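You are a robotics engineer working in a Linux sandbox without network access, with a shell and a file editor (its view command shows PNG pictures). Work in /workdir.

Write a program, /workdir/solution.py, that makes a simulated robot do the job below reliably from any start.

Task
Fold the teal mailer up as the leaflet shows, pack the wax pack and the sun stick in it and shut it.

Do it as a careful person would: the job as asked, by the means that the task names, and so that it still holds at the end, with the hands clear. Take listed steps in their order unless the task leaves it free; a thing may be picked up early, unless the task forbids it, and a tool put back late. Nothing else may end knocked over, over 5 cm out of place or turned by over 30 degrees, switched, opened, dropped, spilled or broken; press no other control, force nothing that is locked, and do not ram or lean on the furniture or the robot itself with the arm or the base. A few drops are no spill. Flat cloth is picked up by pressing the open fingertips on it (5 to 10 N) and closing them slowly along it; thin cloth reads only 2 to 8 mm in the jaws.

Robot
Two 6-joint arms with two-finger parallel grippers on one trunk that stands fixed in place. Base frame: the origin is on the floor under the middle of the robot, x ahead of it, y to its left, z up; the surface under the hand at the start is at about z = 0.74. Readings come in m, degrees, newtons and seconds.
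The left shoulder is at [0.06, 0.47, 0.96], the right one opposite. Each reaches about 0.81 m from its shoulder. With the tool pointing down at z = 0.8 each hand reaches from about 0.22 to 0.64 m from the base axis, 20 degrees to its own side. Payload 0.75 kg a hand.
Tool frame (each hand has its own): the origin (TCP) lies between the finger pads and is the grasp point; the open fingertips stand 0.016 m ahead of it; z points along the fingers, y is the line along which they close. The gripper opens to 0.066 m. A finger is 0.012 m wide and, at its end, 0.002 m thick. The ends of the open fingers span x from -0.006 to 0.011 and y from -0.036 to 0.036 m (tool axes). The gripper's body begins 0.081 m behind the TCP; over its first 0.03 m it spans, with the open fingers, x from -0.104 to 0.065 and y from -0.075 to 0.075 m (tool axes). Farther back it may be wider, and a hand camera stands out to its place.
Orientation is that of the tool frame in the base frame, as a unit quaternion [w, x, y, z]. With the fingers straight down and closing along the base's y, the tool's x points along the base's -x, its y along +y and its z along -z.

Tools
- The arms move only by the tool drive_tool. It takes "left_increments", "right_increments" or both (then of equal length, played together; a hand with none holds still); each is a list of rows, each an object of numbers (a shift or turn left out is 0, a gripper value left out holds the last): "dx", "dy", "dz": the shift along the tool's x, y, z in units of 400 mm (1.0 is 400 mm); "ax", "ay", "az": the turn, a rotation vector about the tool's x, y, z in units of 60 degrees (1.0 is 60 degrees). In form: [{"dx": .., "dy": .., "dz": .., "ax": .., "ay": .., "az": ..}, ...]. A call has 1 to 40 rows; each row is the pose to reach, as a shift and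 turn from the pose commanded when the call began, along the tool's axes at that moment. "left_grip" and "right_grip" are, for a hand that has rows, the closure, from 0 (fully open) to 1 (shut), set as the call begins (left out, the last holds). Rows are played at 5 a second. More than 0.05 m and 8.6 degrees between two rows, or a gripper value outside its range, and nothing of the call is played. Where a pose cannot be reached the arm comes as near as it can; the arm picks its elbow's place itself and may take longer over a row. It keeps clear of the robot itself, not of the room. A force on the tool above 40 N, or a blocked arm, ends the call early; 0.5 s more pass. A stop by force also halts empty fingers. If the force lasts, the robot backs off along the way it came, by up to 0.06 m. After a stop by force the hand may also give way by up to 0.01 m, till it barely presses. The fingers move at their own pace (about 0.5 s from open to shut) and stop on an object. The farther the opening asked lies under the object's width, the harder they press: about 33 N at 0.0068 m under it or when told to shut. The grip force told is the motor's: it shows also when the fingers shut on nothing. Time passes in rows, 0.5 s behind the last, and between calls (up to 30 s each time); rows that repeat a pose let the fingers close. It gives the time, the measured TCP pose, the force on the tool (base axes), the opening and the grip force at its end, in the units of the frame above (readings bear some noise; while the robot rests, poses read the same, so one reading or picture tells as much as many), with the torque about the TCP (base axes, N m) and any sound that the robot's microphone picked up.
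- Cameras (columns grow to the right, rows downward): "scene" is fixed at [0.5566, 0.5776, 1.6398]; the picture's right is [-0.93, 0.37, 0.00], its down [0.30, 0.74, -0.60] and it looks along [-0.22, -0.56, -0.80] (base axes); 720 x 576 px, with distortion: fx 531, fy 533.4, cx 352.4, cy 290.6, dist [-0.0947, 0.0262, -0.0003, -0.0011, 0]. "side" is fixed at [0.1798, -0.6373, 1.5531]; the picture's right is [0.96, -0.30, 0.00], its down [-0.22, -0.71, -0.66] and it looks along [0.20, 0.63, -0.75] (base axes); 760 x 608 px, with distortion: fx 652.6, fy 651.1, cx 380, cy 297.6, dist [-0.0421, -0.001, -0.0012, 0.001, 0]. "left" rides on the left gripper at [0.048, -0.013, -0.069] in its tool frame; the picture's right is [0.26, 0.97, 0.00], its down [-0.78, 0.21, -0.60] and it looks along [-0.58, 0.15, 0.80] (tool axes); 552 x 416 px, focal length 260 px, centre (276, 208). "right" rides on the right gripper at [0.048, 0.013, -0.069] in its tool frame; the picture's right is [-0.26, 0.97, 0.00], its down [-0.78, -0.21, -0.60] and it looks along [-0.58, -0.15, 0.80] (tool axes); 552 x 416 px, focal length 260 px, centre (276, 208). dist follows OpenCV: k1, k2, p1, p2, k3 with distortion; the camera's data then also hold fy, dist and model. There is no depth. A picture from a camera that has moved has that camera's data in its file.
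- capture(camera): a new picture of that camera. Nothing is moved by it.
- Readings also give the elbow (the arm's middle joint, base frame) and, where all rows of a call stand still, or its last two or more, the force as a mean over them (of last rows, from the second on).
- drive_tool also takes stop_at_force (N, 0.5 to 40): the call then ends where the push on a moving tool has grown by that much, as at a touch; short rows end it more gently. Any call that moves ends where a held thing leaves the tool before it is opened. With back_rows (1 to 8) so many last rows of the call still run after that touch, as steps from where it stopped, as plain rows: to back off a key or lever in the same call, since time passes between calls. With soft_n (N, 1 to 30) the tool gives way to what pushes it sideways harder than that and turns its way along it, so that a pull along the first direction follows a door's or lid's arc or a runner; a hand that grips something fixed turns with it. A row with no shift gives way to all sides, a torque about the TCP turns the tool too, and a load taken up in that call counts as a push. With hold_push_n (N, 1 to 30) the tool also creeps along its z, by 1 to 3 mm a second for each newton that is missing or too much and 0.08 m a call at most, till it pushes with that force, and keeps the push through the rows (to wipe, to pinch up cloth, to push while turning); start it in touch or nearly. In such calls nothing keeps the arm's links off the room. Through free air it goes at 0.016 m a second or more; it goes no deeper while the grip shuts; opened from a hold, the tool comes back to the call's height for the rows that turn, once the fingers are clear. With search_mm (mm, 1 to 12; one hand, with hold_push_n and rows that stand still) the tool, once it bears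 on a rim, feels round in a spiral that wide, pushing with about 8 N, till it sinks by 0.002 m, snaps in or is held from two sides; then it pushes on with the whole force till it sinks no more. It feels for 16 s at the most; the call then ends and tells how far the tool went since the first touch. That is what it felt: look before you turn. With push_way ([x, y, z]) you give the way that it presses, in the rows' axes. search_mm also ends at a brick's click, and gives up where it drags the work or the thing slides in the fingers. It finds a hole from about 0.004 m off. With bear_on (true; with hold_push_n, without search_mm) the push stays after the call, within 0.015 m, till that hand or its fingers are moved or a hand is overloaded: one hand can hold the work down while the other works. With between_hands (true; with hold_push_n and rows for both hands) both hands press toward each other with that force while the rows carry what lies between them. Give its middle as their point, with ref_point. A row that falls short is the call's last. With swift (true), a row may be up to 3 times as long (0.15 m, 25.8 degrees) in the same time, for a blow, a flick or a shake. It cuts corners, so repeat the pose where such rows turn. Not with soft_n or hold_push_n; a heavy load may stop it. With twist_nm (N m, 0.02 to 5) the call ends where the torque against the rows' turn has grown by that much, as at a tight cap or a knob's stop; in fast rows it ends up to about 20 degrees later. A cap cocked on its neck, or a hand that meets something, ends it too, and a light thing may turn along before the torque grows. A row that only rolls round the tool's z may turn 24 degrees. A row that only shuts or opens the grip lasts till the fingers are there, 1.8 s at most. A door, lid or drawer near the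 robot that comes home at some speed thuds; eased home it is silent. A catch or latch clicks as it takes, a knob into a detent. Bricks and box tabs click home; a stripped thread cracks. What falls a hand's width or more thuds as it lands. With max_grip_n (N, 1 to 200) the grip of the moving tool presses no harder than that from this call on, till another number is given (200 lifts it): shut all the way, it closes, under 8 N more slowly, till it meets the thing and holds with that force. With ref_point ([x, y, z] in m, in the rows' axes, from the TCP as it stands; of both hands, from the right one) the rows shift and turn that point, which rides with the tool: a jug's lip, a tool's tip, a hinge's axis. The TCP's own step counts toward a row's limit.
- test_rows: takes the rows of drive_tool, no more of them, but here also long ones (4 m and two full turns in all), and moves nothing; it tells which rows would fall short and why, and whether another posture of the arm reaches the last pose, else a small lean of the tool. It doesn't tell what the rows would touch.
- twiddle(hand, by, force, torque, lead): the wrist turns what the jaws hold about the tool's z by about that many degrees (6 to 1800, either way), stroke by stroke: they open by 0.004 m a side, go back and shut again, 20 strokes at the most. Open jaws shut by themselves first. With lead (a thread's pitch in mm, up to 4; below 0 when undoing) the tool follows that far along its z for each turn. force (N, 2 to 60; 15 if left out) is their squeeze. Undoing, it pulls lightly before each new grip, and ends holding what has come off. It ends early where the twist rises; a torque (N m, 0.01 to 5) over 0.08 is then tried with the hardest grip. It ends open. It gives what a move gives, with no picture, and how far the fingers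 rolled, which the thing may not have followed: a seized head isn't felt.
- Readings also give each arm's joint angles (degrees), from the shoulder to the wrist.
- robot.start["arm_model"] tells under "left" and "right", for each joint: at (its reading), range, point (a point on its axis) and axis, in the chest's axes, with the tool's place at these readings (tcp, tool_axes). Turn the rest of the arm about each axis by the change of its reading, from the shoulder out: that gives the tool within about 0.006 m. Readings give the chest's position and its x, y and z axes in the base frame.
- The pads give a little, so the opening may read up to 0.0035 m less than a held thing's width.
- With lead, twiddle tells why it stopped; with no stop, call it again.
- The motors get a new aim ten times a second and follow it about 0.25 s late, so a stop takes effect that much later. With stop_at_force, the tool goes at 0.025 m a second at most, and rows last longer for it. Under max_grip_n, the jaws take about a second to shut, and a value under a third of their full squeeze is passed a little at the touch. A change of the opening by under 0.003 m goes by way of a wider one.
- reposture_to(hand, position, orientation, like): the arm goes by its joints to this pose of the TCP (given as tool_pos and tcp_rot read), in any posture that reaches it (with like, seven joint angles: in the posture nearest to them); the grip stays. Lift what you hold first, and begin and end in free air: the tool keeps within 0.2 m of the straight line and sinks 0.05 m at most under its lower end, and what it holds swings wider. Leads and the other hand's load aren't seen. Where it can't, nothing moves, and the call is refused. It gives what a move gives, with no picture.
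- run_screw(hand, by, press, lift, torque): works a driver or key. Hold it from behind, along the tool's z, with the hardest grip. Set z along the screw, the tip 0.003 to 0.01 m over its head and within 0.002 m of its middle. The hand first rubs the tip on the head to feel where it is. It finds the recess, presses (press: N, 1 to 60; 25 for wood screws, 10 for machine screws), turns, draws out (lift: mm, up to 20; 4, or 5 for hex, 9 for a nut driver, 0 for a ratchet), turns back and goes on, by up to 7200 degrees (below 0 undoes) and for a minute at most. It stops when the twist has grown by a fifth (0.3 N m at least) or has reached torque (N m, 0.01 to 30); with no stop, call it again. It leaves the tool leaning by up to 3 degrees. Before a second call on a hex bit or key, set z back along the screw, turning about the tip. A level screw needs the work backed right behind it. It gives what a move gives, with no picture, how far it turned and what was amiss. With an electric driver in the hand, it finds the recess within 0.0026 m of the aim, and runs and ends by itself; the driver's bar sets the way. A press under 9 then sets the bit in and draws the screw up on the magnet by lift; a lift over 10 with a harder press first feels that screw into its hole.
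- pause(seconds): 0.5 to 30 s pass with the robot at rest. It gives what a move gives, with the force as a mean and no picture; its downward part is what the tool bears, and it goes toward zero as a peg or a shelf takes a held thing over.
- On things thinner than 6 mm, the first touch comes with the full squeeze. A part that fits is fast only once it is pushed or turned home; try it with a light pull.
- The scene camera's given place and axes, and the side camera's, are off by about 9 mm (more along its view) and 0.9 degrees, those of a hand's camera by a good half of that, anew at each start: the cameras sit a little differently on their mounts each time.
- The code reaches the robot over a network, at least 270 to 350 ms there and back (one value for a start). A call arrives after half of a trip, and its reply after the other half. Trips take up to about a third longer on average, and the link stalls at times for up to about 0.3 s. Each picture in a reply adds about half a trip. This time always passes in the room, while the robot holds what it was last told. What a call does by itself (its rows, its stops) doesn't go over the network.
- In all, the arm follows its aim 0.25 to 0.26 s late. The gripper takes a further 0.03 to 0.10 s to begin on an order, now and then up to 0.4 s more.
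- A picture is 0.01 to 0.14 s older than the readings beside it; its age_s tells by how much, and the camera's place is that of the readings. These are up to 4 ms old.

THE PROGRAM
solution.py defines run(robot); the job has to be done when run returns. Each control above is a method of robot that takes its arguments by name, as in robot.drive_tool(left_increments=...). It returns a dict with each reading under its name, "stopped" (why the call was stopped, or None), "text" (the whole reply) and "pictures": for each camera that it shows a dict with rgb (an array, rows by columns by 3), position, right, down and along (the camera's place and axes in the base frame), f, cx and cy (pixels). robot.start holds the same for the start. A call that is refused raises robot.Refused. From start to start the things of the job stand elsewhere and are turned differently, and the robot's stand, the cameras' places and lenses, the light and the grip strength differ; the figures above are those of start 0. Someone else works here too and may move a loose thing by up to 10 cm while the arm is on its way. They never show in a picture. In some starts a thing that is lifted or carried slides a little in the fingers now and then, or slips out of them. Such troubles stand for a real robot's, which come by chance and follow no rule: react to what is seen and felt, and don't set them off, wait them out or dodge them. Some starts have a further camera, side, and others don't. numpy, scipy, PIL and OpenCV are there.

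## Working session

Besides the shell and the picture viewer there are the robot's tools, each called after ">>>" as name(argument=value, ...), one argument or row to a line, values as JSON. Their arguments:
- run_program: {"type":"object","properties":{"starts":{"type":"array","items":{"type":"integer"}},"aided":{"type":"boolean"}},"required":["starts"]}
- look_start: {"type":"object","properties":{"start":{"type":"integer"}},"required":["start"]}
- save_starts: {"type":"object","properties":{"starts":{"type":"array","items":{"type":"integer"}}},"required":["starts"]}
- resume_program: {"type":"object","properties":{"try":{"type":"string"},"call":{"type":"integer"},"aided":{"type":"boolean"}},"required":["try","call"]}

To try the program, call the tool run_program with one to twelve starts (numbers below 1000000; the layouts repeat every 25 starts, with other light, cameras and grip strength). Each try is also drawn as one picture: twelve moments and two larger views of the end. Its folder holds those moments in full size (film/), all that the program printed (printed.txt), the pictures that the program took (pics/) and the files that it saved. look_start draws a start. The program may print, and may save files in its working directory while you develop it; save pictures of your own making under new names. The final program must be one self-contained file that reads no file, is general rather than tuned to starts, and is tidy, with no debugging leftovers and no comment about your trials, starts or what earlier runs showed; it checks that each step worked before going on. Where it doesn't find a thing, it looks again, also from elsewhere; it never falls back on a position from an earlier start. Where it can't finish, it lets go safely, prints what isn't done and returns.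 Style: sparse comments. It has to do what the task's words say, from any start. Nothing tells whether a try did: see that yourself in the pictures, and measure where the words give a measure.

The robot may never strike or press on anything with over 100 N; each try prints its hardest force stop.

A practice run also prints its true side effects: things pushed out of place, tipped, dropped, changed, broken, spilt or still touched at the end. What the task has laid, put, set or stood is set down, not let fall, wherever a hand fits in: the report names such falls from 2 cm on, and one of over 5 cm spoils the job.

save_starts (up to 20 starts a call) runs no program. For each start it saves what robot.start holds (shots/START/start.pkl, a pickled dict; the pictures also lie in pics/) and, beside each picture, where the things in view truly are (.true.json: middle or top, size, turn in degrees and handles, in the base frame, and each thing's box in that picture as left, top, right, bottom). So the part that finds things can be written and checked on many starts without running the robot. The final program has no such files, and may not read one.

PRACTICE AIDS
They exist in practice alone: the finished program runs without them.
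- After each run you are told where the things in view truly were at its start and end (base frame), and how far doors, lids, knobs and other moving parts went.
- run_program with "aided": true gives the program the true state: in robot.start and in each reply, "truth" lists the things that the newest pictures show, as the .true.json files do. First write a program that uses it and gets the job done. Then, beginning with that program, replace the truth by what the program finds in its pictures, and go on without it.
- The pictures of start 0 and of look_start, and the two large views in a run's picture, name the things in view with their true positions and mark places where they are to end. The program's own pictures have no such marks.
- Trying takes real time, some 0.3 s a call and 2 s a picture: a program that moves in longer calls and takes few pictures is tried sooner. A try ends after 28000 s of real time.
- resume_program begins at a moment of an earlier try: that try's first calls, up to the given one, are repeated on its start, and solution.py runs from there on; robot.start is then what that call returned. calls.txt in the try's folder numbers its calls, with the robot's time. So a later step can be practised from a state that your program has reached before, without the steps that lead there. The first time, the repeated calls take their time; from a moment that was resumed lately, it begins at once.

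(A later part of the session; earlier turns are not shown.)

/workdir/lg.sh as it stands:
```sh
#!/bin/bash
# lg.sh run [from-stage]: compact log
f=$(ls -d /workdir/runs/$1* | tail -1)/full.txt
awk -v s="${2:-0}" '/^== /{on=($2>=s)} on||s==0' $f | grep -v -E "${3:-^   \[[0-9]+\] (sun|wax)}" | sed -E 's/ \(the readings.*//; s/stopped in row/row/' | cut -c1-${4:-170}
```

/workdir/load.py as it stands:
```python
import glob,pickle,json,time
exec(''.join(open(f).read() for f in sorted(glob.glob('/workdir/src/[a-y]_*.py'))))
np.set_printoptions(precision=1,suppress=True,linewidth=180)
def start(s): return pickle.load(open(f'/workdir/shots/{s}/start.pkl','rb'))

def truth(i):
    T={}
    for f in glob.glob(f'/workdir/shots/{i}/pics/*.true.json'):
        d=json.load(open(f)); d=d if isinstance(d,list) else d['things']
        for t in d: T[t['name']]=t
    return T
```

```bash
cd /workdir; ls old old/v1; sed -n 1,400p old/v1/steps.py
```

```text
old:
a1.py
a2.py
a3.py
a4.py
a5.py
a6.py
a7.py
a8.py
e1.py
e2.py
e3.py
geo0.py
kin0.py
lib0.py
rect0.py
rect1.py
t1.py
t2.py
t3.py
v1
vis0.py

old/v1:
build.py
dev.py
dry.py
src
steps.py
x1.py
x10.py
x11.py
x12.py
x13.py
x14.py
x15.py
x16.py
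x17.py
x18.py
x2.py
x3.py
x4.py
x5.py
x6.py
x7.py
x8.py
x9.py
BASE = on_table(0, 0, 0)
FLAT = (-100, 40, 0)
def yaw_of(F):
    return np.degrees(np.arctan2(F[1, 0], F[0, 0]))
def drag(rig, F, x, y, centre=45, spread=72, A=FLAT):
    c0 = place(F, [centre * MM, 0, 0])[:2] / MM; c1 = np.array([x + centre, y])
    rest_ = -yaw_of(F); strokes = max(1, np.ceil(abs(rest_) / 62)); angle = rest_ / strokes
    def spot(hand, t, z, push=0):
        a = angle * (t - (0.5 if centre else 1)); s = SIDES[hand]
        p = c0 + t * (c1 - c0) + s * spread * np.array([-sin(a), cos(a)])
        return at(BASE, hand, (p[0], s * p[1], z), A, push=(0, 0, -push))
    rig.move(*[spot(h, 0, 60) for h in HANDS], speed=150)
    rig.move(*[[spot(h, 0, 10), spot(h, 0, 5), spot(h, 0, 5, 10)] for h in HANDS], speed=60)
    rig.move(*[[spot(h, t, 5, 10) for t in np.linspace(0.2, 1, 5)] for h in HANDS], speed=40, hold=1)
    rig.move(*[[spot(h, 1, 7), spot(h, 1, 60)] for h in HANDS], speed=60)
    if DRY: DRY[0] = on_table(x * MM, y * MM, yaw_of(F) + angle)
def hold(rig, F, hand, x, y, force=16, A=FLAT, high=40):
    rig.move(**{hand: [at(F, hand, (x, y, high), A), at(F, hand, (x, y, 9), A)]}, speed=120)
    rig.move(**{hand: [at(F, hand, (x, y, 5), A), at(F, hand, (x, y, 5), A, push=(0, 0, -force))]}, speed=30)
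def let_go(rig, hand, up=40):
    T = rig.arms[hand].goal; z = np.zeros(3)
    rig.move(**{hand: [(shifted(T, 2 * MM * UP), z), (shifted(T, up * MM * UP), z)]}, speed=60)
def moment(t, length):
    return length * 0.0095 * (10 + min(t, 18 + 0.4 * t))
def wall_arc(F, hand, end, t, y, inward=0, extra=0):
    if end > 0:
        r, A = 63 + 42, (-85, np.interp(t, (0, 40), (58, 68)), np.interp(t, (10, 90), (-90, 0)))
    else:
        r, A = 47, (np.interp(t, (10, 60), (-90, -80)), np.interp(t, (10, 50), (58, 64)), -90)
    f = moment(t, 160) / r + extra; n = 2 if end > 0 else 2 + 3 * sin(t)
    return at(F, hand, (end * (49 + r * cos(t) + n * sin(t)), y, max(2.5, 1.3 + r * sin(t) - n * cos(t))), A, 33, (-end * f * sin(t), -inward, f * cos(t)))
def lift_wall(rig, F, hand, end):
    A = (-90, 58, -90); x, edge, y = (160, 126, 70) if end > 0 else (-90, 125, 84)
    rig.move(**{hand: [at(F, hand, (x, edge + 20, 20), A, 33), at(F, hand, (x, edge + 8, 3), A, 33)]}); rig.settle(hand)
    rig.move(**{hand: [at(F, hand, (x, edge - 6, 2), A, 33), wall_arc(F, hand, end, 0, y, 1)]}, speed=30); show(rig, hand, F, 33, 'under')
    for ts in ((10, 20, 30), (45, 60, 75) if end > 0 else (45, 62)):
        rig.move(**{hand: [wall_arc(F, hand, end, t, y, 2 * (end < 0)) for t in ts]}, speed=50); show(rig, hand, F, 33, ts[-1])
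    rig.move(**{hand: [wall_arc(F, hand, end, t, y, extra=-0.5) for t in ((60, 45, 28) if end > 0 else (40, 20))]}, speed=80); tell(rig, 'back', (hand, 'scene'))
def crease_wall(rig, F, hand, end):
    y = 67 if end > 0 else 62
    rig.move(**{hand: wall_arc(F, hand, end, 25 if end > 0 else 18, y)}, speed=60); show(rig, hand, F, 33, 'in')
    for ts in ((45, 60, 75), (90, 105, 120), (135, 148)):
        rig.move(**{hand: [wall_arc(F, hand, end, t, y) for t in ts]}, speed=50); show(rig, hand, F, 33, ts[-1], (hand, 'side'))
    rig.move(**{hand: wall_arc(F, hand, end, 155, y, extra=2)}, speed=40, hold=8); show(rig, hand, F, 33, 155, (hand, 'side'))
    rig.move(**{hand: [wall_arc(F, hand, end, t, y) for t in (140, 120, 100, 85, 70, 60)] + [wall_arc(F, hand, end, 60, 150)]}, speed=100); tell(rig, 'back', (hand, 'side', 'scene'))
def wall(rig, end):
    F = true_frame(rig, ('scene',))
    rig.grip(left=66, right=0)
    x, hinge, length = (168, 72, 54) if end > 0 else (-75, 80, 45)
    hold(rig, F, 'right', x, 40, 18, (-90 if end > 0 else -105, 40, 0))
    crank(rig, F, 'left', (x, hinge), (0, 1), length, 60 if end > 0 else 40)
    checkpoint(rig, f'c{end}')
    wall2(rig, F, end)
def wall2(rig, F, end):
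    let_go(rig, 'right', 15); hold(rig, F, 'right', -24, 15, 25, (-88, 27, 0), 20)
    F = true_frame(rig, ('left', 'scene'))
    lift_wall(rig, F, 'left', end)
    checkpoint(rig, f'l{end}')
def crank(rig, F, hand, hinge, way, length, top=55, A=(-90, 45, -90), width=66):
    way = np.array([*way, 0.0])
    def spot(r, z, inward=0, down=0):
        return at(F, hand, np.array([*hinge, z]) + r * way, A, -np.sign(A[2]) * width / 2, -inward * way - down * UP)
    def arc(t, r, push=0):
        return spot(r * cos(t), 1.3 + r * sin(t), push * cos(t), push * sin(t))
    rig.move(**{hand: [spot(length + 12, 40), spot(length + 7, 7)]}, speed=120); rig.settle(hand)
    rig.move(**{hand: [spot(length + 5, 0.5), spot(length + 5, 0.5, 0, 6), spot(length, 1, 10, 5), arc(0, length, 8)]}, speed=15, hold=1)
    print('edge', tipof(rig, hand, F, -np.sign(A[2]) * width / 2))
    rig.move(**{hand: [arc(t, length, 7) for t in np.linspace(10, top, 6)]}, speed=25); tell(rig, 'cranked', (hand,))
    rig.move(**{hand: [arc(top - 10, length + 8), arc(top / 3, length + 10)]}, speed=40); tell(rig, 'released', (hand,))

def crease_front(rig):
    hand = 'left'; y = -15
    let_go(rig, 'right', 15)
    F = true_frame(rig, ('left', 'scene'))
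    rig.move(left=[at(F, hand, (-92, 135, 14), (-88, 58, -90), 33), at(F, hand, (-92, 150, 60), (-88, 50, -90), 33)])
    hold(rig, F, 'right', -5, 143, 25, high=20)
    rig.grip(left=0); expect({'left': ['front']}, F=20, lfe=17)
    rig.move(left=[at(F, hand, (-90, 110, 80), (-45, 5, -45)), at(F, hand, (-112, y, 60), (0, 16, 0)), at(F, hand, (-118, y, 6), (0, 16, 0))]); rig.settle(hand)
    def arc(t, extra=0):
        f = moment(t, 160) / 50 + extra; u = np.array([-cos(t), 0, sin(t)]); n = np.array([sin(t), 0, cos(t)])
        p = np.array([-49, y, 1.3]) + (63 * u - [6, 0, 17] if t < 85 else 47 * u - 5 * n)
        return at(F, hand, p, (0, np.interp(t, (20, 90), (16, 25)), 0), push=f * n - 3 * u * (t < 65))
    for ts in ((20, 35, 48, 60), (75, 90, 105, 120), (135, 146)):
        rig.move(left=[arc(t) for t in ts], speed=40); show(rig, hand, F, 0, ts[-1], (hand, 'side'))
    rig.move(left=arc(148, 4), speed=40, hold=8); show(rig, hand, F, 0, 150, (hand, 'side'))
    rig.move(left=[arc(t, -2) for t in (135, 115, 95, 75, 66)] + [at(F, hand, (-90, y, 90), (0, 16, 0))], speed=80); tell(rig, 'back', (hand, 'side', 'scene'))
    let_go(rig, 'right', 40)
IN = (0, 10, 180)
def fold_ear(rig, F, hand, end, t):
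    u, n = np.array([end * cos(t), 0, sin(t)]), np.array([-end * sin(t), 0, cos(t)])
    def spot(inside, y, e=0, push=(0, 0, 0), r=17):
        if end > 0: A = (np.interp(e, (0, 45, 90, 140), (-90, -80, -68, -61)), 51, np.interp(e, (30, 90, 130), (-45, -65, -80)))
        else: A = (np.interp(e, (45, 90, 130, 162), (-82, -84, -92, -106)), 53, np.interp(e, (90, 130), (-28, -20)))
        return at(F, hand, np.maximum(np.array([end * 49, y, 1.3]) + r * u + inside * n, (-999, 0, 16)), A, 0, push)
    def arc(e):
        s = np.interp(e, (60, 130), (33, 26))
        return spot(s * sin(e) - 1.3 * cos(e) - 5 * np.tanh(3 * cos(e)), 80 + s * cos(e) + 1.3 * sin(e), e, moment(e, 58) / s * (cos(e) * n - [0, sin(e), 0]))
    rig.move(**{hand: spot(10, 200, 0, r=70)}, spin=45)
    expect({hand: ['ear']})
    rig.move(**{hand: [spot(-22, 150, r=25), spot(-22, 115)]}); rig.settle(hand, within=2)
    for es in ((0, 20, 45, 70, 95), (120, 140), (155, 170 if end > 0 else 163)):
        rig.move(**{hand: [arc(e) for e in es]}, speed=40); show(rig, hand, F, 0, es[-1], (hand, OTHER[hand]))
    rig.move(**{hand: [arc(e) for e in (150, 120, 90)] + [spot(30, 150, 50, r=25), spot(20, 190, 50, r=90)]}, speed=80); tell(rig, 'out', (hand, 'scene'))
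def hold_inside(rig, F, hand, force=22):
    rig.move(**{hand: at(F, hand, (-40, 200, 110), (-30, 10, 120))}, spin=45)
    rig.move(**{hand: at(F, hand, (-10, 120, 85), IN)}, spin=45)
    rig.grip(**{hand: 30}); hold(rig, F, hand, -3, 34, force, IN, 80)
def leave_inside(rig, F, hand):
    let_go(rig, hand, 80)
    rig.move(**{hand: at(F, hand, (-20, 200, 100), IN)})
def fold_ears(rig, hand):
    F, K = state(rig, 'scene', 'side'); other = OTHER[hand]
    rig.move(**{hand: at(F, hand, (-30, 200, 100), (-90, 40, -90))}, spin=45)
    hold_inside(rig, F, other)
    for end in (1, -1):
        F, K = state(rig, hand, 'scene')
        fold_ear(rig, F, hand, end, K['B' if end > 0 else 'F'])
        expect(**{hand[0] + ('be' if end > 0 else 'fe'): 90})
    leave_inside(rig, F, other); rig.grip(**{other: 0})
def flap(o, t, i, r):
    """Point (y, z) on the inner wall's outer face, and the way in which it folds."""
    u = lambda a: np.array([cos(a), sin(a)])
    n = u(o + t + i + 90)
    return np.array([83.2, 1.3]) + 63.2 * u(o) + 6.8 * u(o + t) + r * u(o + t + i) - 1.3 * n, n
def nudge_front(rig, F, hand):
    A = (-80, 45, -90)
    rig.move(**{hand: [at(F, hand, (-95, 130, 80), A), at(F, hand, (-95, 60, 48), A)]})
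    expect({hand: ['front']})
    rig.move(**{hand: [at(F, hand, (-56, 60, 50), A), at(F, hand, (-50, 60, 50), A)]}, speed=40); show(rig, hand, F, 0, 'nudge')
    rig.move(**{hand: [at(F, hand, (-85, 60, 50), A), at(F, hand, (-90, 150, 90), A)]}); expect(F=82)
def raise_side(rig, F, hand):
    A = (-88, 45, -90); x = -28; s = hand[0]
    def spot(y, z, push=(0, 0)):
        return at(F, hand, (x, y, z), A, 33, (0, *push))
    def arc(t, push=0, r=63.7):
        return spot(150 + r * cos(t), 1.3 + r * sin(t), (-push * cos(t), -push * sin(t)))
    expect({hand: ['inner', 'top', 'outer']})
    rig.move(**{hand: [spot(226, 40), spot(221, 7)]}, speed=120); rig.settle(hand)
    rig.move(**{hand: [spot(219, 0.5), spot(219, 0.5, (0, -6)), spot(213.7, 1, (-10, -5)), arc(0, 8)]}, speed=15, hold=1); show(rig, hand, F, 33)
    rig.move(**{hand: [arc(t, 7) for t in (10, 20, 30, 40)] + [arc(48, 3, 60)]}, speed=25); show(rig, hand, F, 33, 'cranked')
    A = (-88, 52, -90)
    rig.move(**{hand: [arc(35, r=68), arc(15, r=72), spot(224, 4), spot(219, 2.5), spot(198, 2.5)]}, speed=50); show(rig, hand, F, 33, 'under')
    for ocs in (((3, 10, 12, 44), (20, 12, 12, 44)), ((40, 14, 14, 44), (60, 16, 16, 44), (85, 18, 18, 44))):
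        rig.move(**{hand: [spot(*flap(*oc)[0], flap(*oc)[1]) for oc in ocs]}, speed=50); show(rig, hand, F, 33, str(ocs[-1]), (hand, 'scene'))
    rig.move(**{hand: [spot(115, 105), spot(165, 95), spot(215, 80)]}); tell(rig, 'released', (hand, 'scene'))
    expect(**{s + 'o': 45, s + 't': 10, s + 'i': 12})
ROLL = (0, 22, 180)
def roll_side(rig, F, hand, K):
    s = hand[0]; w = 36; x = -2
    def spot(y, z, push=(0, 0)):
        return at(F, hand, (x, y, z), ROLL, w / 2, (0, *push))
    o, t, i = K[s + 'o'], K[s + 't'], K[s + 'i']
    y, z = flap(o, t, i, 62)[0][0], flap(o, t, i, 15)[0][1]
    rig.move(**{hand: [at(F, hand, (x - 20, y + 85, z + 30), ROLL), spot(y + 35, z)]}, spin=40, **{hand + '_grip': 1 - w / 66}); show(rig, hand, F, w / 2, 'before')
    for ocs in (((65, 15, 15, 18), (90, 25, 15, 18)), ((90, 50, 15, 18), (90, 75, 15, 18)), ((90, 88, 15, 19), (90, 88, 35, 24))):
        rig.move(**{hand: [spot(*flap(*oc)[0], 2 * flap(*oc)[1]) for oc in ocs]}, speed=30); show(rig, hand, F, w / 2, str(ocs[-1]), (hand,))
    rig.move(**{hand: spot(55, 34, (0, -2))}, speed=30); show(rig, hand, F, w / 2, 'down', (hand,))
def pinch_side(rig, F, hand):
    A = (0, 17, 180); x = 6
    def rocked(phi, push=0):
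        T, p = at(F, hand, (x, 80, 14), A, push=(0, 0, -push))
        return about(place(T, TIP), F[:3, 0] * np.radians(-SIDES[hand] * phi)) @ T, p
    rig.move(**{hand: at(F, hand, (x, 54, 12), A, 16)}, speed=25, **{hand + '_grip': 1 - 32 / 66}); show(rig, hand, F, 16, 'deep', (hand,))
    rig.move(**{hand: rocked(0)}, speed=15, hold=3, max_grip_n=200, **{hand + '_grip': 1}); show(rig, hand, F, 0, 'shut'); print(rig.arms[hand].width)
    for phi in (-10,):
        rig.move(**{hand: rocked(phi, 10)}, hold=2); show(rig, hand, F, 0, 'rock in'); print(rig.arms[hand].width)
    rig.move(**{hand: rocked(0)}, **{hand + '_grip': 1 - 25 / 66}); tell(rig, 'open', (hand,))
    rig.move(**{hand: [at(F, hand, (x, 80, 85), ROLL), at(F, hand, (-30, 190, 120), ROLL)]}); tell(rig, 'done', (hand, 'scene'))
CLAMP = (-90, 42, 180)
def clamp_front(rig, F, hand, t):
    x = -49 - 55 * cos(t)
    rig.move(**{hand: at(F, hand, (x - 10, 110, 110), CLAMP)}, spin=40, **{hand + '_grip': 0.5})
    expect({hand: ['front']})
    rig.move(**{hand: [at(F, hand, (x, 40, 80), CLAMP), at(F, hand, (x, 26, 49), CLAMP)]}, speed=60); rig.settle(hand)
    rig.grip(**{hand: 0}); expect(F=90); show(rig, hand, F, 0, 'clamped'); print(rig.arms[hand].width)
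    T, _ = at(F, hand, (x, 26, 49), CLAMP)
    rig.move(**{hand: (T, -10 * UP)}); show(rig, hand, F, 0, 'pressed')
def unclamp(rig, F, hand):
    rig.move(**{hand: (rig.arms[hand].goal, 0 * UP)}); rig.grip(**{hand: 30})
    rig.move(**{hand: [at(F, hand, (-52, 45, 85), CLAMP), at(F, hand, (-60, 150, 110), CLAMP)]})
def side_wall(rig, hand):
    other = OTHER[hand]; F, K = state(rig, 'scene', 'side')
    rig.move(**{hand: at(F, hand, (-30, 240, 90), (-88, 45, -90))}, spin=40, **{hand + '_grip': 0})
    clamp_front(rig, F, other, K['F'])
    F, K = state(rig, 'scene', other)
    if K['B'] < 82: nudge_back(rig, F, hand); rig.grip(**{hand: 66})
    checkpoint(rig, hand[0] + 'n')
    side_wall2(rig, hand, F, K)
def side_wall2(rig, hand, F, K):
    other = OTHER[hand]
    raise_side(rig, F, hand); checkpoint(rig, hand[0] + 'a')
    K.update({hand[0] + 'o': 43, hand[0] + 't': 9, hand[0] + 'i': 9})
    F, K = state(rig, 'scene', hand, other)
    roll_side(rig, F, hand, K); checkpoint(rig, hand[0] + 'b')
    expect(**{hand[0] + k: v for k, v in dict(o=90, t=62, i=62).items()})
    pinch_side(rig, F, hand)
    expect(**{hand[0] + k: 90 for k in 'oti'})
    unclamp(rig, F, other)
def nudge_back(rig, F, hand):
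    A = (-112, 50, -90)
    spot = lambda x, y, z: at(F, hand, (x, y, z), A)
    rig.move(**{hand: [spot(115, 170, 70), spot(90, 70, 48)]}, **{hand + '_grip': 1}); expect({hand: ['back']})
    rig.move(**{hand: spot(55, 70, 48)}, speed=40); show(rig, hand, F, 0, 'nudge', (hand,))
    rig.move(**{hand: [spot(90, 70, 48), spot(110, 170, 70), spot(80, 250, 100)]}); tell(rig, 'nudged', (hand, 'scene')); expect({hand: ['inner', 'outer', 'top']}, B=84)

ITEMS = {'sun stick': (74, 34, 18), 'wax pack': (70, 48, 20)}
PACK = (0, 14, 180)
def find_item(rig, name):
    t = true_state(rig, ('scene',))[name]
    return on_table(*t['centre'][:2], t['yaw'])
def pack(rig, F, hand, name, y, shove=0):
    arm = rig.arms[hand]; width = ITEMS[name][1]; lying = find_item(rig, name)
    over = at(F, hand, (-20, 200, 115), PACK)
    wrist = arm.solve(over[0], arm.aimed)[5]
    ways = []
    for half in (0, 180):
        T = lying @ on_table(0, 0, half); T[2, 3] = TABLE
        try: ways.append((abs(arm.solve(at(T, hand, (0, 0, 8), PACK)[0], arm.aimed)[5] - wrist), half, T))
        except Trouble: pass
    T = min(ways)[2]
    rig.move(**{hand: at(T, hand, (2, 0, 110), PACK)}, spin=45, **{hand + '_grip': 0})
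    rig.move(**{hand: [at(T, hand, (2, 0, 30), PACK), at(T, hand, (2, 0, 9), PACK)]}, speed=70); rig.settle(hand)
    rig.drive({hand: [arm.command] * 7}, max_grip_n=20, **{hand + '_grip': 1}); print('grip', arm.width)
    rig.move(**{hand: [at(T, hand, (2, 0, 115), PACK), over, at(F, hand, (7, y, 100), PACK)]}, spin=45); print('grip', arm.width)
    rig.move(**{hand: at(F, hand, (7, y, 20), PACK)}, speed=60); rig.settle(hand)
    rig.move(**{hand: at(F, hand, (7, y, 11), PACK)}, speed=30); show(rig, hand, F, 0, 'set', (hand,))
    rig.grip(**{hand: width + 5})
    if shove:
        f = width / 2 + 2.5; edge = y - width / 2
        rig.move(**{hand: [at(F, hand, (7, y, 34), PACK)] + [at(F, hand, (5, *p), PACK, -f) for p in ((edge - 14, 34), (edge - 14, 10), (edge - 5 + shove, 10), (edge - 14, 10), (edge - 14, 100))]}, speed=50)
    else: rig.move(**{hand: at(F, hand, (7, y, 100), PACK)})
    rig.move(**{hand: over})
    t = true_state(rig, ('scene', hand)).get(name)
    if t: print(name, place(inv(F), t['centre']) / MM, wrap(t['yaw'] - yaw_of(F)), t['tilt'])
WING = (-90, 67, 180)
def lid_x(K):
    return 49 + 63 * cos(K['B'])
def bear(rig, hand, force):
    rig.move(**{hand: (rig.arms[hand].goal, -force * UP)})
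def grip_lid(rig, F, hand, K):
    x = lid_x(K); expect({hand: ['lid', 'tuck']}); A = (-90, 52, 180)
    rig.move(**{hand: [at(F, hand, (-20, 230, 170), (-80, 45, 180)), at(F, hand, (x, 150, 190), A)]}, spin=45, **{hand + '_grip': 0.1})
    rig.move(**{hand: [at(F, hand, (x, 70, 170), A), at(F, hand, (x, 10, 151), A)]}, speed=80); rig.settle(hand, within=2)
    rig.grip(**{hand: 0}); bear(rig, hand, 15); show(rig, hand, F, 0, 'lid held'); print(rig.arms[hand].width)
def release_lid(rig, F, hand, K):
    bear(rig, hand, 0); T = rig.arms[hand].goal; rig.grip(**{hand: 50}, rows=2)
    rig.move(**{hand: [(shifted(T, F[:3, :3] @ [0, SIDES[hand] * 0.07, 0.025]), 0 * UP), at(F, hand, (lid_x(K), 160, 185), WING)]})
def on_wing(F, hand, K, a, w, s=40):
    return at(F, hand, (lid_x(K) - s * sin(a) + 3.6 * cos(a) - 1.2, 72 + s * cos(a) + 3.5 * sin(a), 106), WING, w / 2, (-cos(a), -sin(a), 0))
def release_wing(rig, F, hand, K):
    bear(rig, hand, 0); w = 60
    rig.move(**{hand: on_wing(F, hand, K, 130, w)}, speed=60, **{hand + '_grip': 1 - w / 66})
    rig.move(**{hand: [on_wing(F, hand, K, 95, w), on_wing(F, hand, K, 60, w), at(F, hand, (lid_x(K) - 5, 170, 150), WING)]})
def fold_wing(rig, F, hand, K):
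    x = lid_x(K); w = 56; z = 106
    expect({hand: ['lid', 'wing']})
    rig.move(**{hand: at(F, hand, (x + 22, 170, 150), WING, w / 2)}, spin=45, **{hand + '_grip': 1 - w / 66})
    rig.move(**{hand: at(F, hand, (x + 18, 112, z), WING, w / 2)}); rig.settle(hand, within=2); show(rig, hand, F, w / 2, 'behind')
    for angles in ((0, 25, 50), (75, 100), (125, 150, 165)):
        rig.move(**{hand: [on_wing(F, hand, K, a, w) for a in angles]}, speed=40); show(rig, hand, F, w / 2, angles[-1])
    rig.move(**{hand: at(F, hand, (x - 1.5, 32, z), WING)}, speed=45, hold=4, **{hand + '_grip': 1}); bear(rig, hand, 15); show(rig, hand, F, 0, 'pinched'); print(rig.arms[hand].width)
def lid_frame(K, a):
    """Ridge of the tuck with the lid `a` degrees open."""
    return np.array([lid_x(K) - 94.5 * cos(a), 64 + 94.5 * sin(a)])
def leaning(forward, inward):
    """Angles of a tool that points down, leans by so much and closes along x."""
    R = aim([np.tan(np.radians(forward)), -np.tan(np.radians(inward)), -1], [-1, 0, 0])
    heading, tilt = np.degrees(np.arctan2(R[1, 2], R[0, 2])), np.degrees(np.arccos(-R[2, 2]))
    return heading, tilt, np.degrees(turn_of(pointing(heading, tilt).T @ R)[2])
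def on_tuck(F, hand, K, a, fold, s=34, off=4.5, y=25):
    u = np.array([-cos(a - fold), sin(a - fold)]); n = np.array([u[1], -u[0]])
    p = lid_frame(K, a) + s * u + off * n
    A = leaning(np.interp(a, (30, 90), (22, 0)), np.interp(a - fold, (-80, 0, 60), (15, 28, 38)))
    return at(F, hand, (p[0], y, p[1]), A, push=(-1.5 * n[0], 0, -1.5 * n[1]))
def hold_wall(rig, F, hand):
    A = (-90, 48, 90); expect({hand: ['top', 'outer']})
    rig.move(**{hand: at(F, hand, (-30, 190, 130), A)}, spin=45, **{hand + '_grip': 1})
    rig.move(**{hand: at(F, hand, (-15, 81, 76), A)}); rig.settle(hand)
    rig.move(**{hand: [at(F, hand, (-15, 81, 67), A), at(F, hand, (-15, 81, 67), A, push=(0, 0, -12))]}, speed=30); show(rig, hand, F, 0, 'holding')
def fold_tuck(rig, F, hand, K):
    x = lid_x(K); A = (-90, TT, 180)
    def turned(fold, y=49, z=191):
        T, push = at(F, hand, (x, y, z), A)
        return about(place(F, np.array([x, 0, 158.5]) * MM), -F[:3, 1] * np.radians(fold)) @ T, push
    bear(rig, hand, 0); expect({hand: ['tuck'], OTHER[hand]: ['lid', 'wing']})
    rig.move(**{hand: [at(F, hand, (x, 60, 185), (-90, 60, 180)), turned(0)]}, **{hand + '_grip': 0.6}); rig.settle(hand, within=2)
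    rig.grip(**{hand: 0})
    for folds in ((20, 40, 60), (80, 100, 118)):
        rig.move(**{hand: [turned(f) for f in folds]}, spin=40); show(rig, hand, F, 0, folds[-1], (hand, 'scene'))
    rig.move(**{hand: [turned(f) for f in (100, 85, 70)]}, spin=40); rig.grip(**{hand: 30}, rows=2)
    rig.move(**{hand: turned(70, 140, 215)}); expect(Tk=68); tell(rig, 'tuck', (hand, 'scene'))
TT = 76
SPAN = 38
def on_lid(F, hand, K, a, e, forward, off=2.5, push=1.0):
    n = np.array([sin(a), cos(a)]); p = lid_frame(K, a) + e * np.array([cos(a), -sin(a)]) + off * n
    return at(F, hand, (p[0], 20, p[1]), leaning(forward, np.interp(a, (30, 90), (15, 32))), -SPAN / 2, (-push * n[0], 0, -push * n[1]))
def astride(F, hand, K, a, fold):
    forward = np.interp(a, (25, 50, 90), (28, 8, -8))
    n = np.array([sin(a - fold), cos(a - fold)]); jaws = np.array([cos(forward), sin(forward)])
    e = (2.5 + SPAN * jaws @ n - 2.5 * cos(fold)) / -sin(fold)
    return on_lid(F, hand, K, a, e, forward)
def shut_lid(rig, F, hand, K):
    other = OTHER[hand]
    hold_wall(rig, F, other); expect({hand: ['tuck'], other: ['top', 'outer']})
    F, K = state(rig, other, 'scene'); a, f = 180 - K['B'] - K['Lid'], K['Tk']
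    rig.move(**{hand: [at(F, hand, (20, 150, 225), leaning(0, 45)), on_lid(F, hand, K, a, -38, -8, 7)]}, spin=45, **{hand + '_grip': 1 - SPAN / 66}); rig.settle(hand, within=2)
    expect({hand: ['tuck', 'lid', 'wing'], other: ['top', 'outer']})
    rig.move(**{hand: [on_lid(F, hand, K, a, -16, -8, 7), on_lid(F, hand, K, a, 8, -8, 5)]}, speed=30); show(rig, hand, F, 0, 'on', (hand, other, 'scene'))
    for part in (((78, 108), (66, 110)), ((54, 110), (42, 110)), ((34, 110), (25, 106))):
        rig.move(**{hand: [astride(F, hand, K, a, f) for a, f in part]}, speed=30); show(rig, hand, F, 0, str(part[-1]), (hand, other, 'scene'))
    rig.move(**{hand: [on_lid(F, hand, K, 22, 26, 10), on_lid(F, hand, K, 16, 22, -4)]}, speed=30); show(rig, hand, F, 0, 'turned', (hand, other, 'scene'))
    checkpoint(rig, 'u')
    rig.move(**{hand: [on_lid(F, hand, K, 7, 22, -8), on_lid(F, hand, K, -1, 22, -8, push=6)]}, speed=20, hold=15); show(rig, hand, F, 0, 'pressed', (hand, other, 'scene'))
    let_go(rig, hand, 80); let_go(rig, other, 60); tell(rig, 'end', (hand, other, 'scene'))
    rig.robot.pause(seconds=20); tell(rig, 'later', (hand, other, 'scene'))
def close_up(rig):
    F, K = state(rig, 'scene', 'left', 'right')
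    grip_lid(rig, F, 'right', K)
    fold_wing(rig, F, 'left', K); expect(lw=172); checkpoint(rig, 'v')
    close_up2(rig)
def close_up2(rig):
    F, K = state(rig, 'scene', 'right')
    fold_tuck(rig, F, 'right', K)
    F, K = state(rig, 'right', 'scene'); fold_wing(rig, F, 'right', K); expect({'left': ['wing', 'lid'], 'right': ['wing', 'lid']}, rw=172)
    release_wing(rig, F, 'right', K); expect(rw=100); release_wing(rig, F, 'left', K); expect(lw=100); tell(rig, 'wings free', ('left', 'scene')); checkpoint(rig, 'w')
    F, K = state(rig, 'left', 'scene'); shut_lid(rig, F, 'left', K)
```

```bash
cd /workdir; ./lg.sh 045_start6 3 | head -70; python3 vis.py 045_start3 570,589
```

```text
== 3 raising the back wall (call 75, 147 s)
[88] stroke:953  | 368 7 -10 
[99] stroke:953  | 364 5 -5 
[106] get_ready:1058  | 364 5 -5 
[121] lift_wall:1005 lw=10 | 366 6 -5 
[136] lift_wall:1017 B=29 | 367 7 -6 
[149] raise_wall:1069 B=78 | 365 5 -5 
== 4 raising the front wall (call 149, 280 s)
[161] stroke:953  | 387 4 -8 
[172] stroke:953  | 408 2 -2 
[179] get_ready:1058  | 408 2 -2 
[190] lift_wall:1005  | 408 1 -2 
[190] raising the front wall: the left front ear stayed flat
[202] attempt:853  | 408 1 -2 
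[209] get_ready:1058  | 408 1 -2 
[222] lift_wall:1005 lfe=12 | 408 2 -2 
[236] lift_wall:1017 F=12 Lid=13 lfe=37 | 407 2 -2 
[236] raising the front wall: the front wall stayed flat
[248] attempt:853  | 407 2 -2 
[255] get_ready:1058  | 407 2 -2 
[268] lift_wall:1017 F=23 | 407 2 -2 
[287] raise_wall:1069 F=78 | 448 -10 -16 
== 5 folding the left ears (call 287, 500 s)
[298] stroke:953  | 442 -5 -13 
[309] stroke:953  | 429 -2 -8 
[320] stroke:953  | 425 -1 -6 
[327] fold_ears:1102  | 425 -1 -6 
[341] fold_ears:1109 F=52 B=61 lbe=83 | 425 -1 -6 
[355] fold_ears:1114 lfe=82 | 425 -1 -6 
== 6 folding the right ears (call 355, 614 s)
[363] fold_ears:1102  | 425 -1 -6 
[375] fold_ears:1109 F=44 rbe=90 | 426 -2 -6 
[390] fold_ears:1114 rfe=79 | 429 0 -6 
== 7 folding the right side (call 390, 682 s)
[399] fold_side:1218  | 429 0 -6 
[406] folding the right side: the front wall is not between the fingers
[415] attempt:853  | 427 1 -6 
[422] fold_side:1218  | 427 1 -6 
[426] folding the right side: the front wall is not between the fingers
[435] attempt:853  | 425 1 -5 
[442] fold_side:1218  | 425 1 -5 
[446] folding the right side: the front wall is not between the fingers
[455] attempt:853  | 422 3 -4 
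[462] fold_side:1218  | 422 3 -4 
[466] folding the right side: the front wall is not between the fingers
[475] attempt:853  | 420 3 -4 
[475] Not done: folding the right side; folding the left side; packing the sun stick; packing the wax pack; folding the wings and the tuck; shutting the lid
calls 475 clock 805.0 F=44 B=61 Lid=13 Tk=0 lo=0 lt=1 li=1 lfe=82 lbe=83 lw=10 ro=0 rt=1 ri=-0 rfe=79 rbe=90 rw=-1
570 fold_side 1.2 1.4 -0.2 ri14(7)±7 rt0(8)±7
589 fold_side 0.4 2.6 -0.4 rt11(36)±9 ri90(69)±8
045_start3 2 fits 1.4 s each; slack rms [[0.5, 0.0, 0.3, 0.0, 0.0, 0.0], [0.3, 0.7, 0.1, 0.1, 0.1, 0.1]]
```

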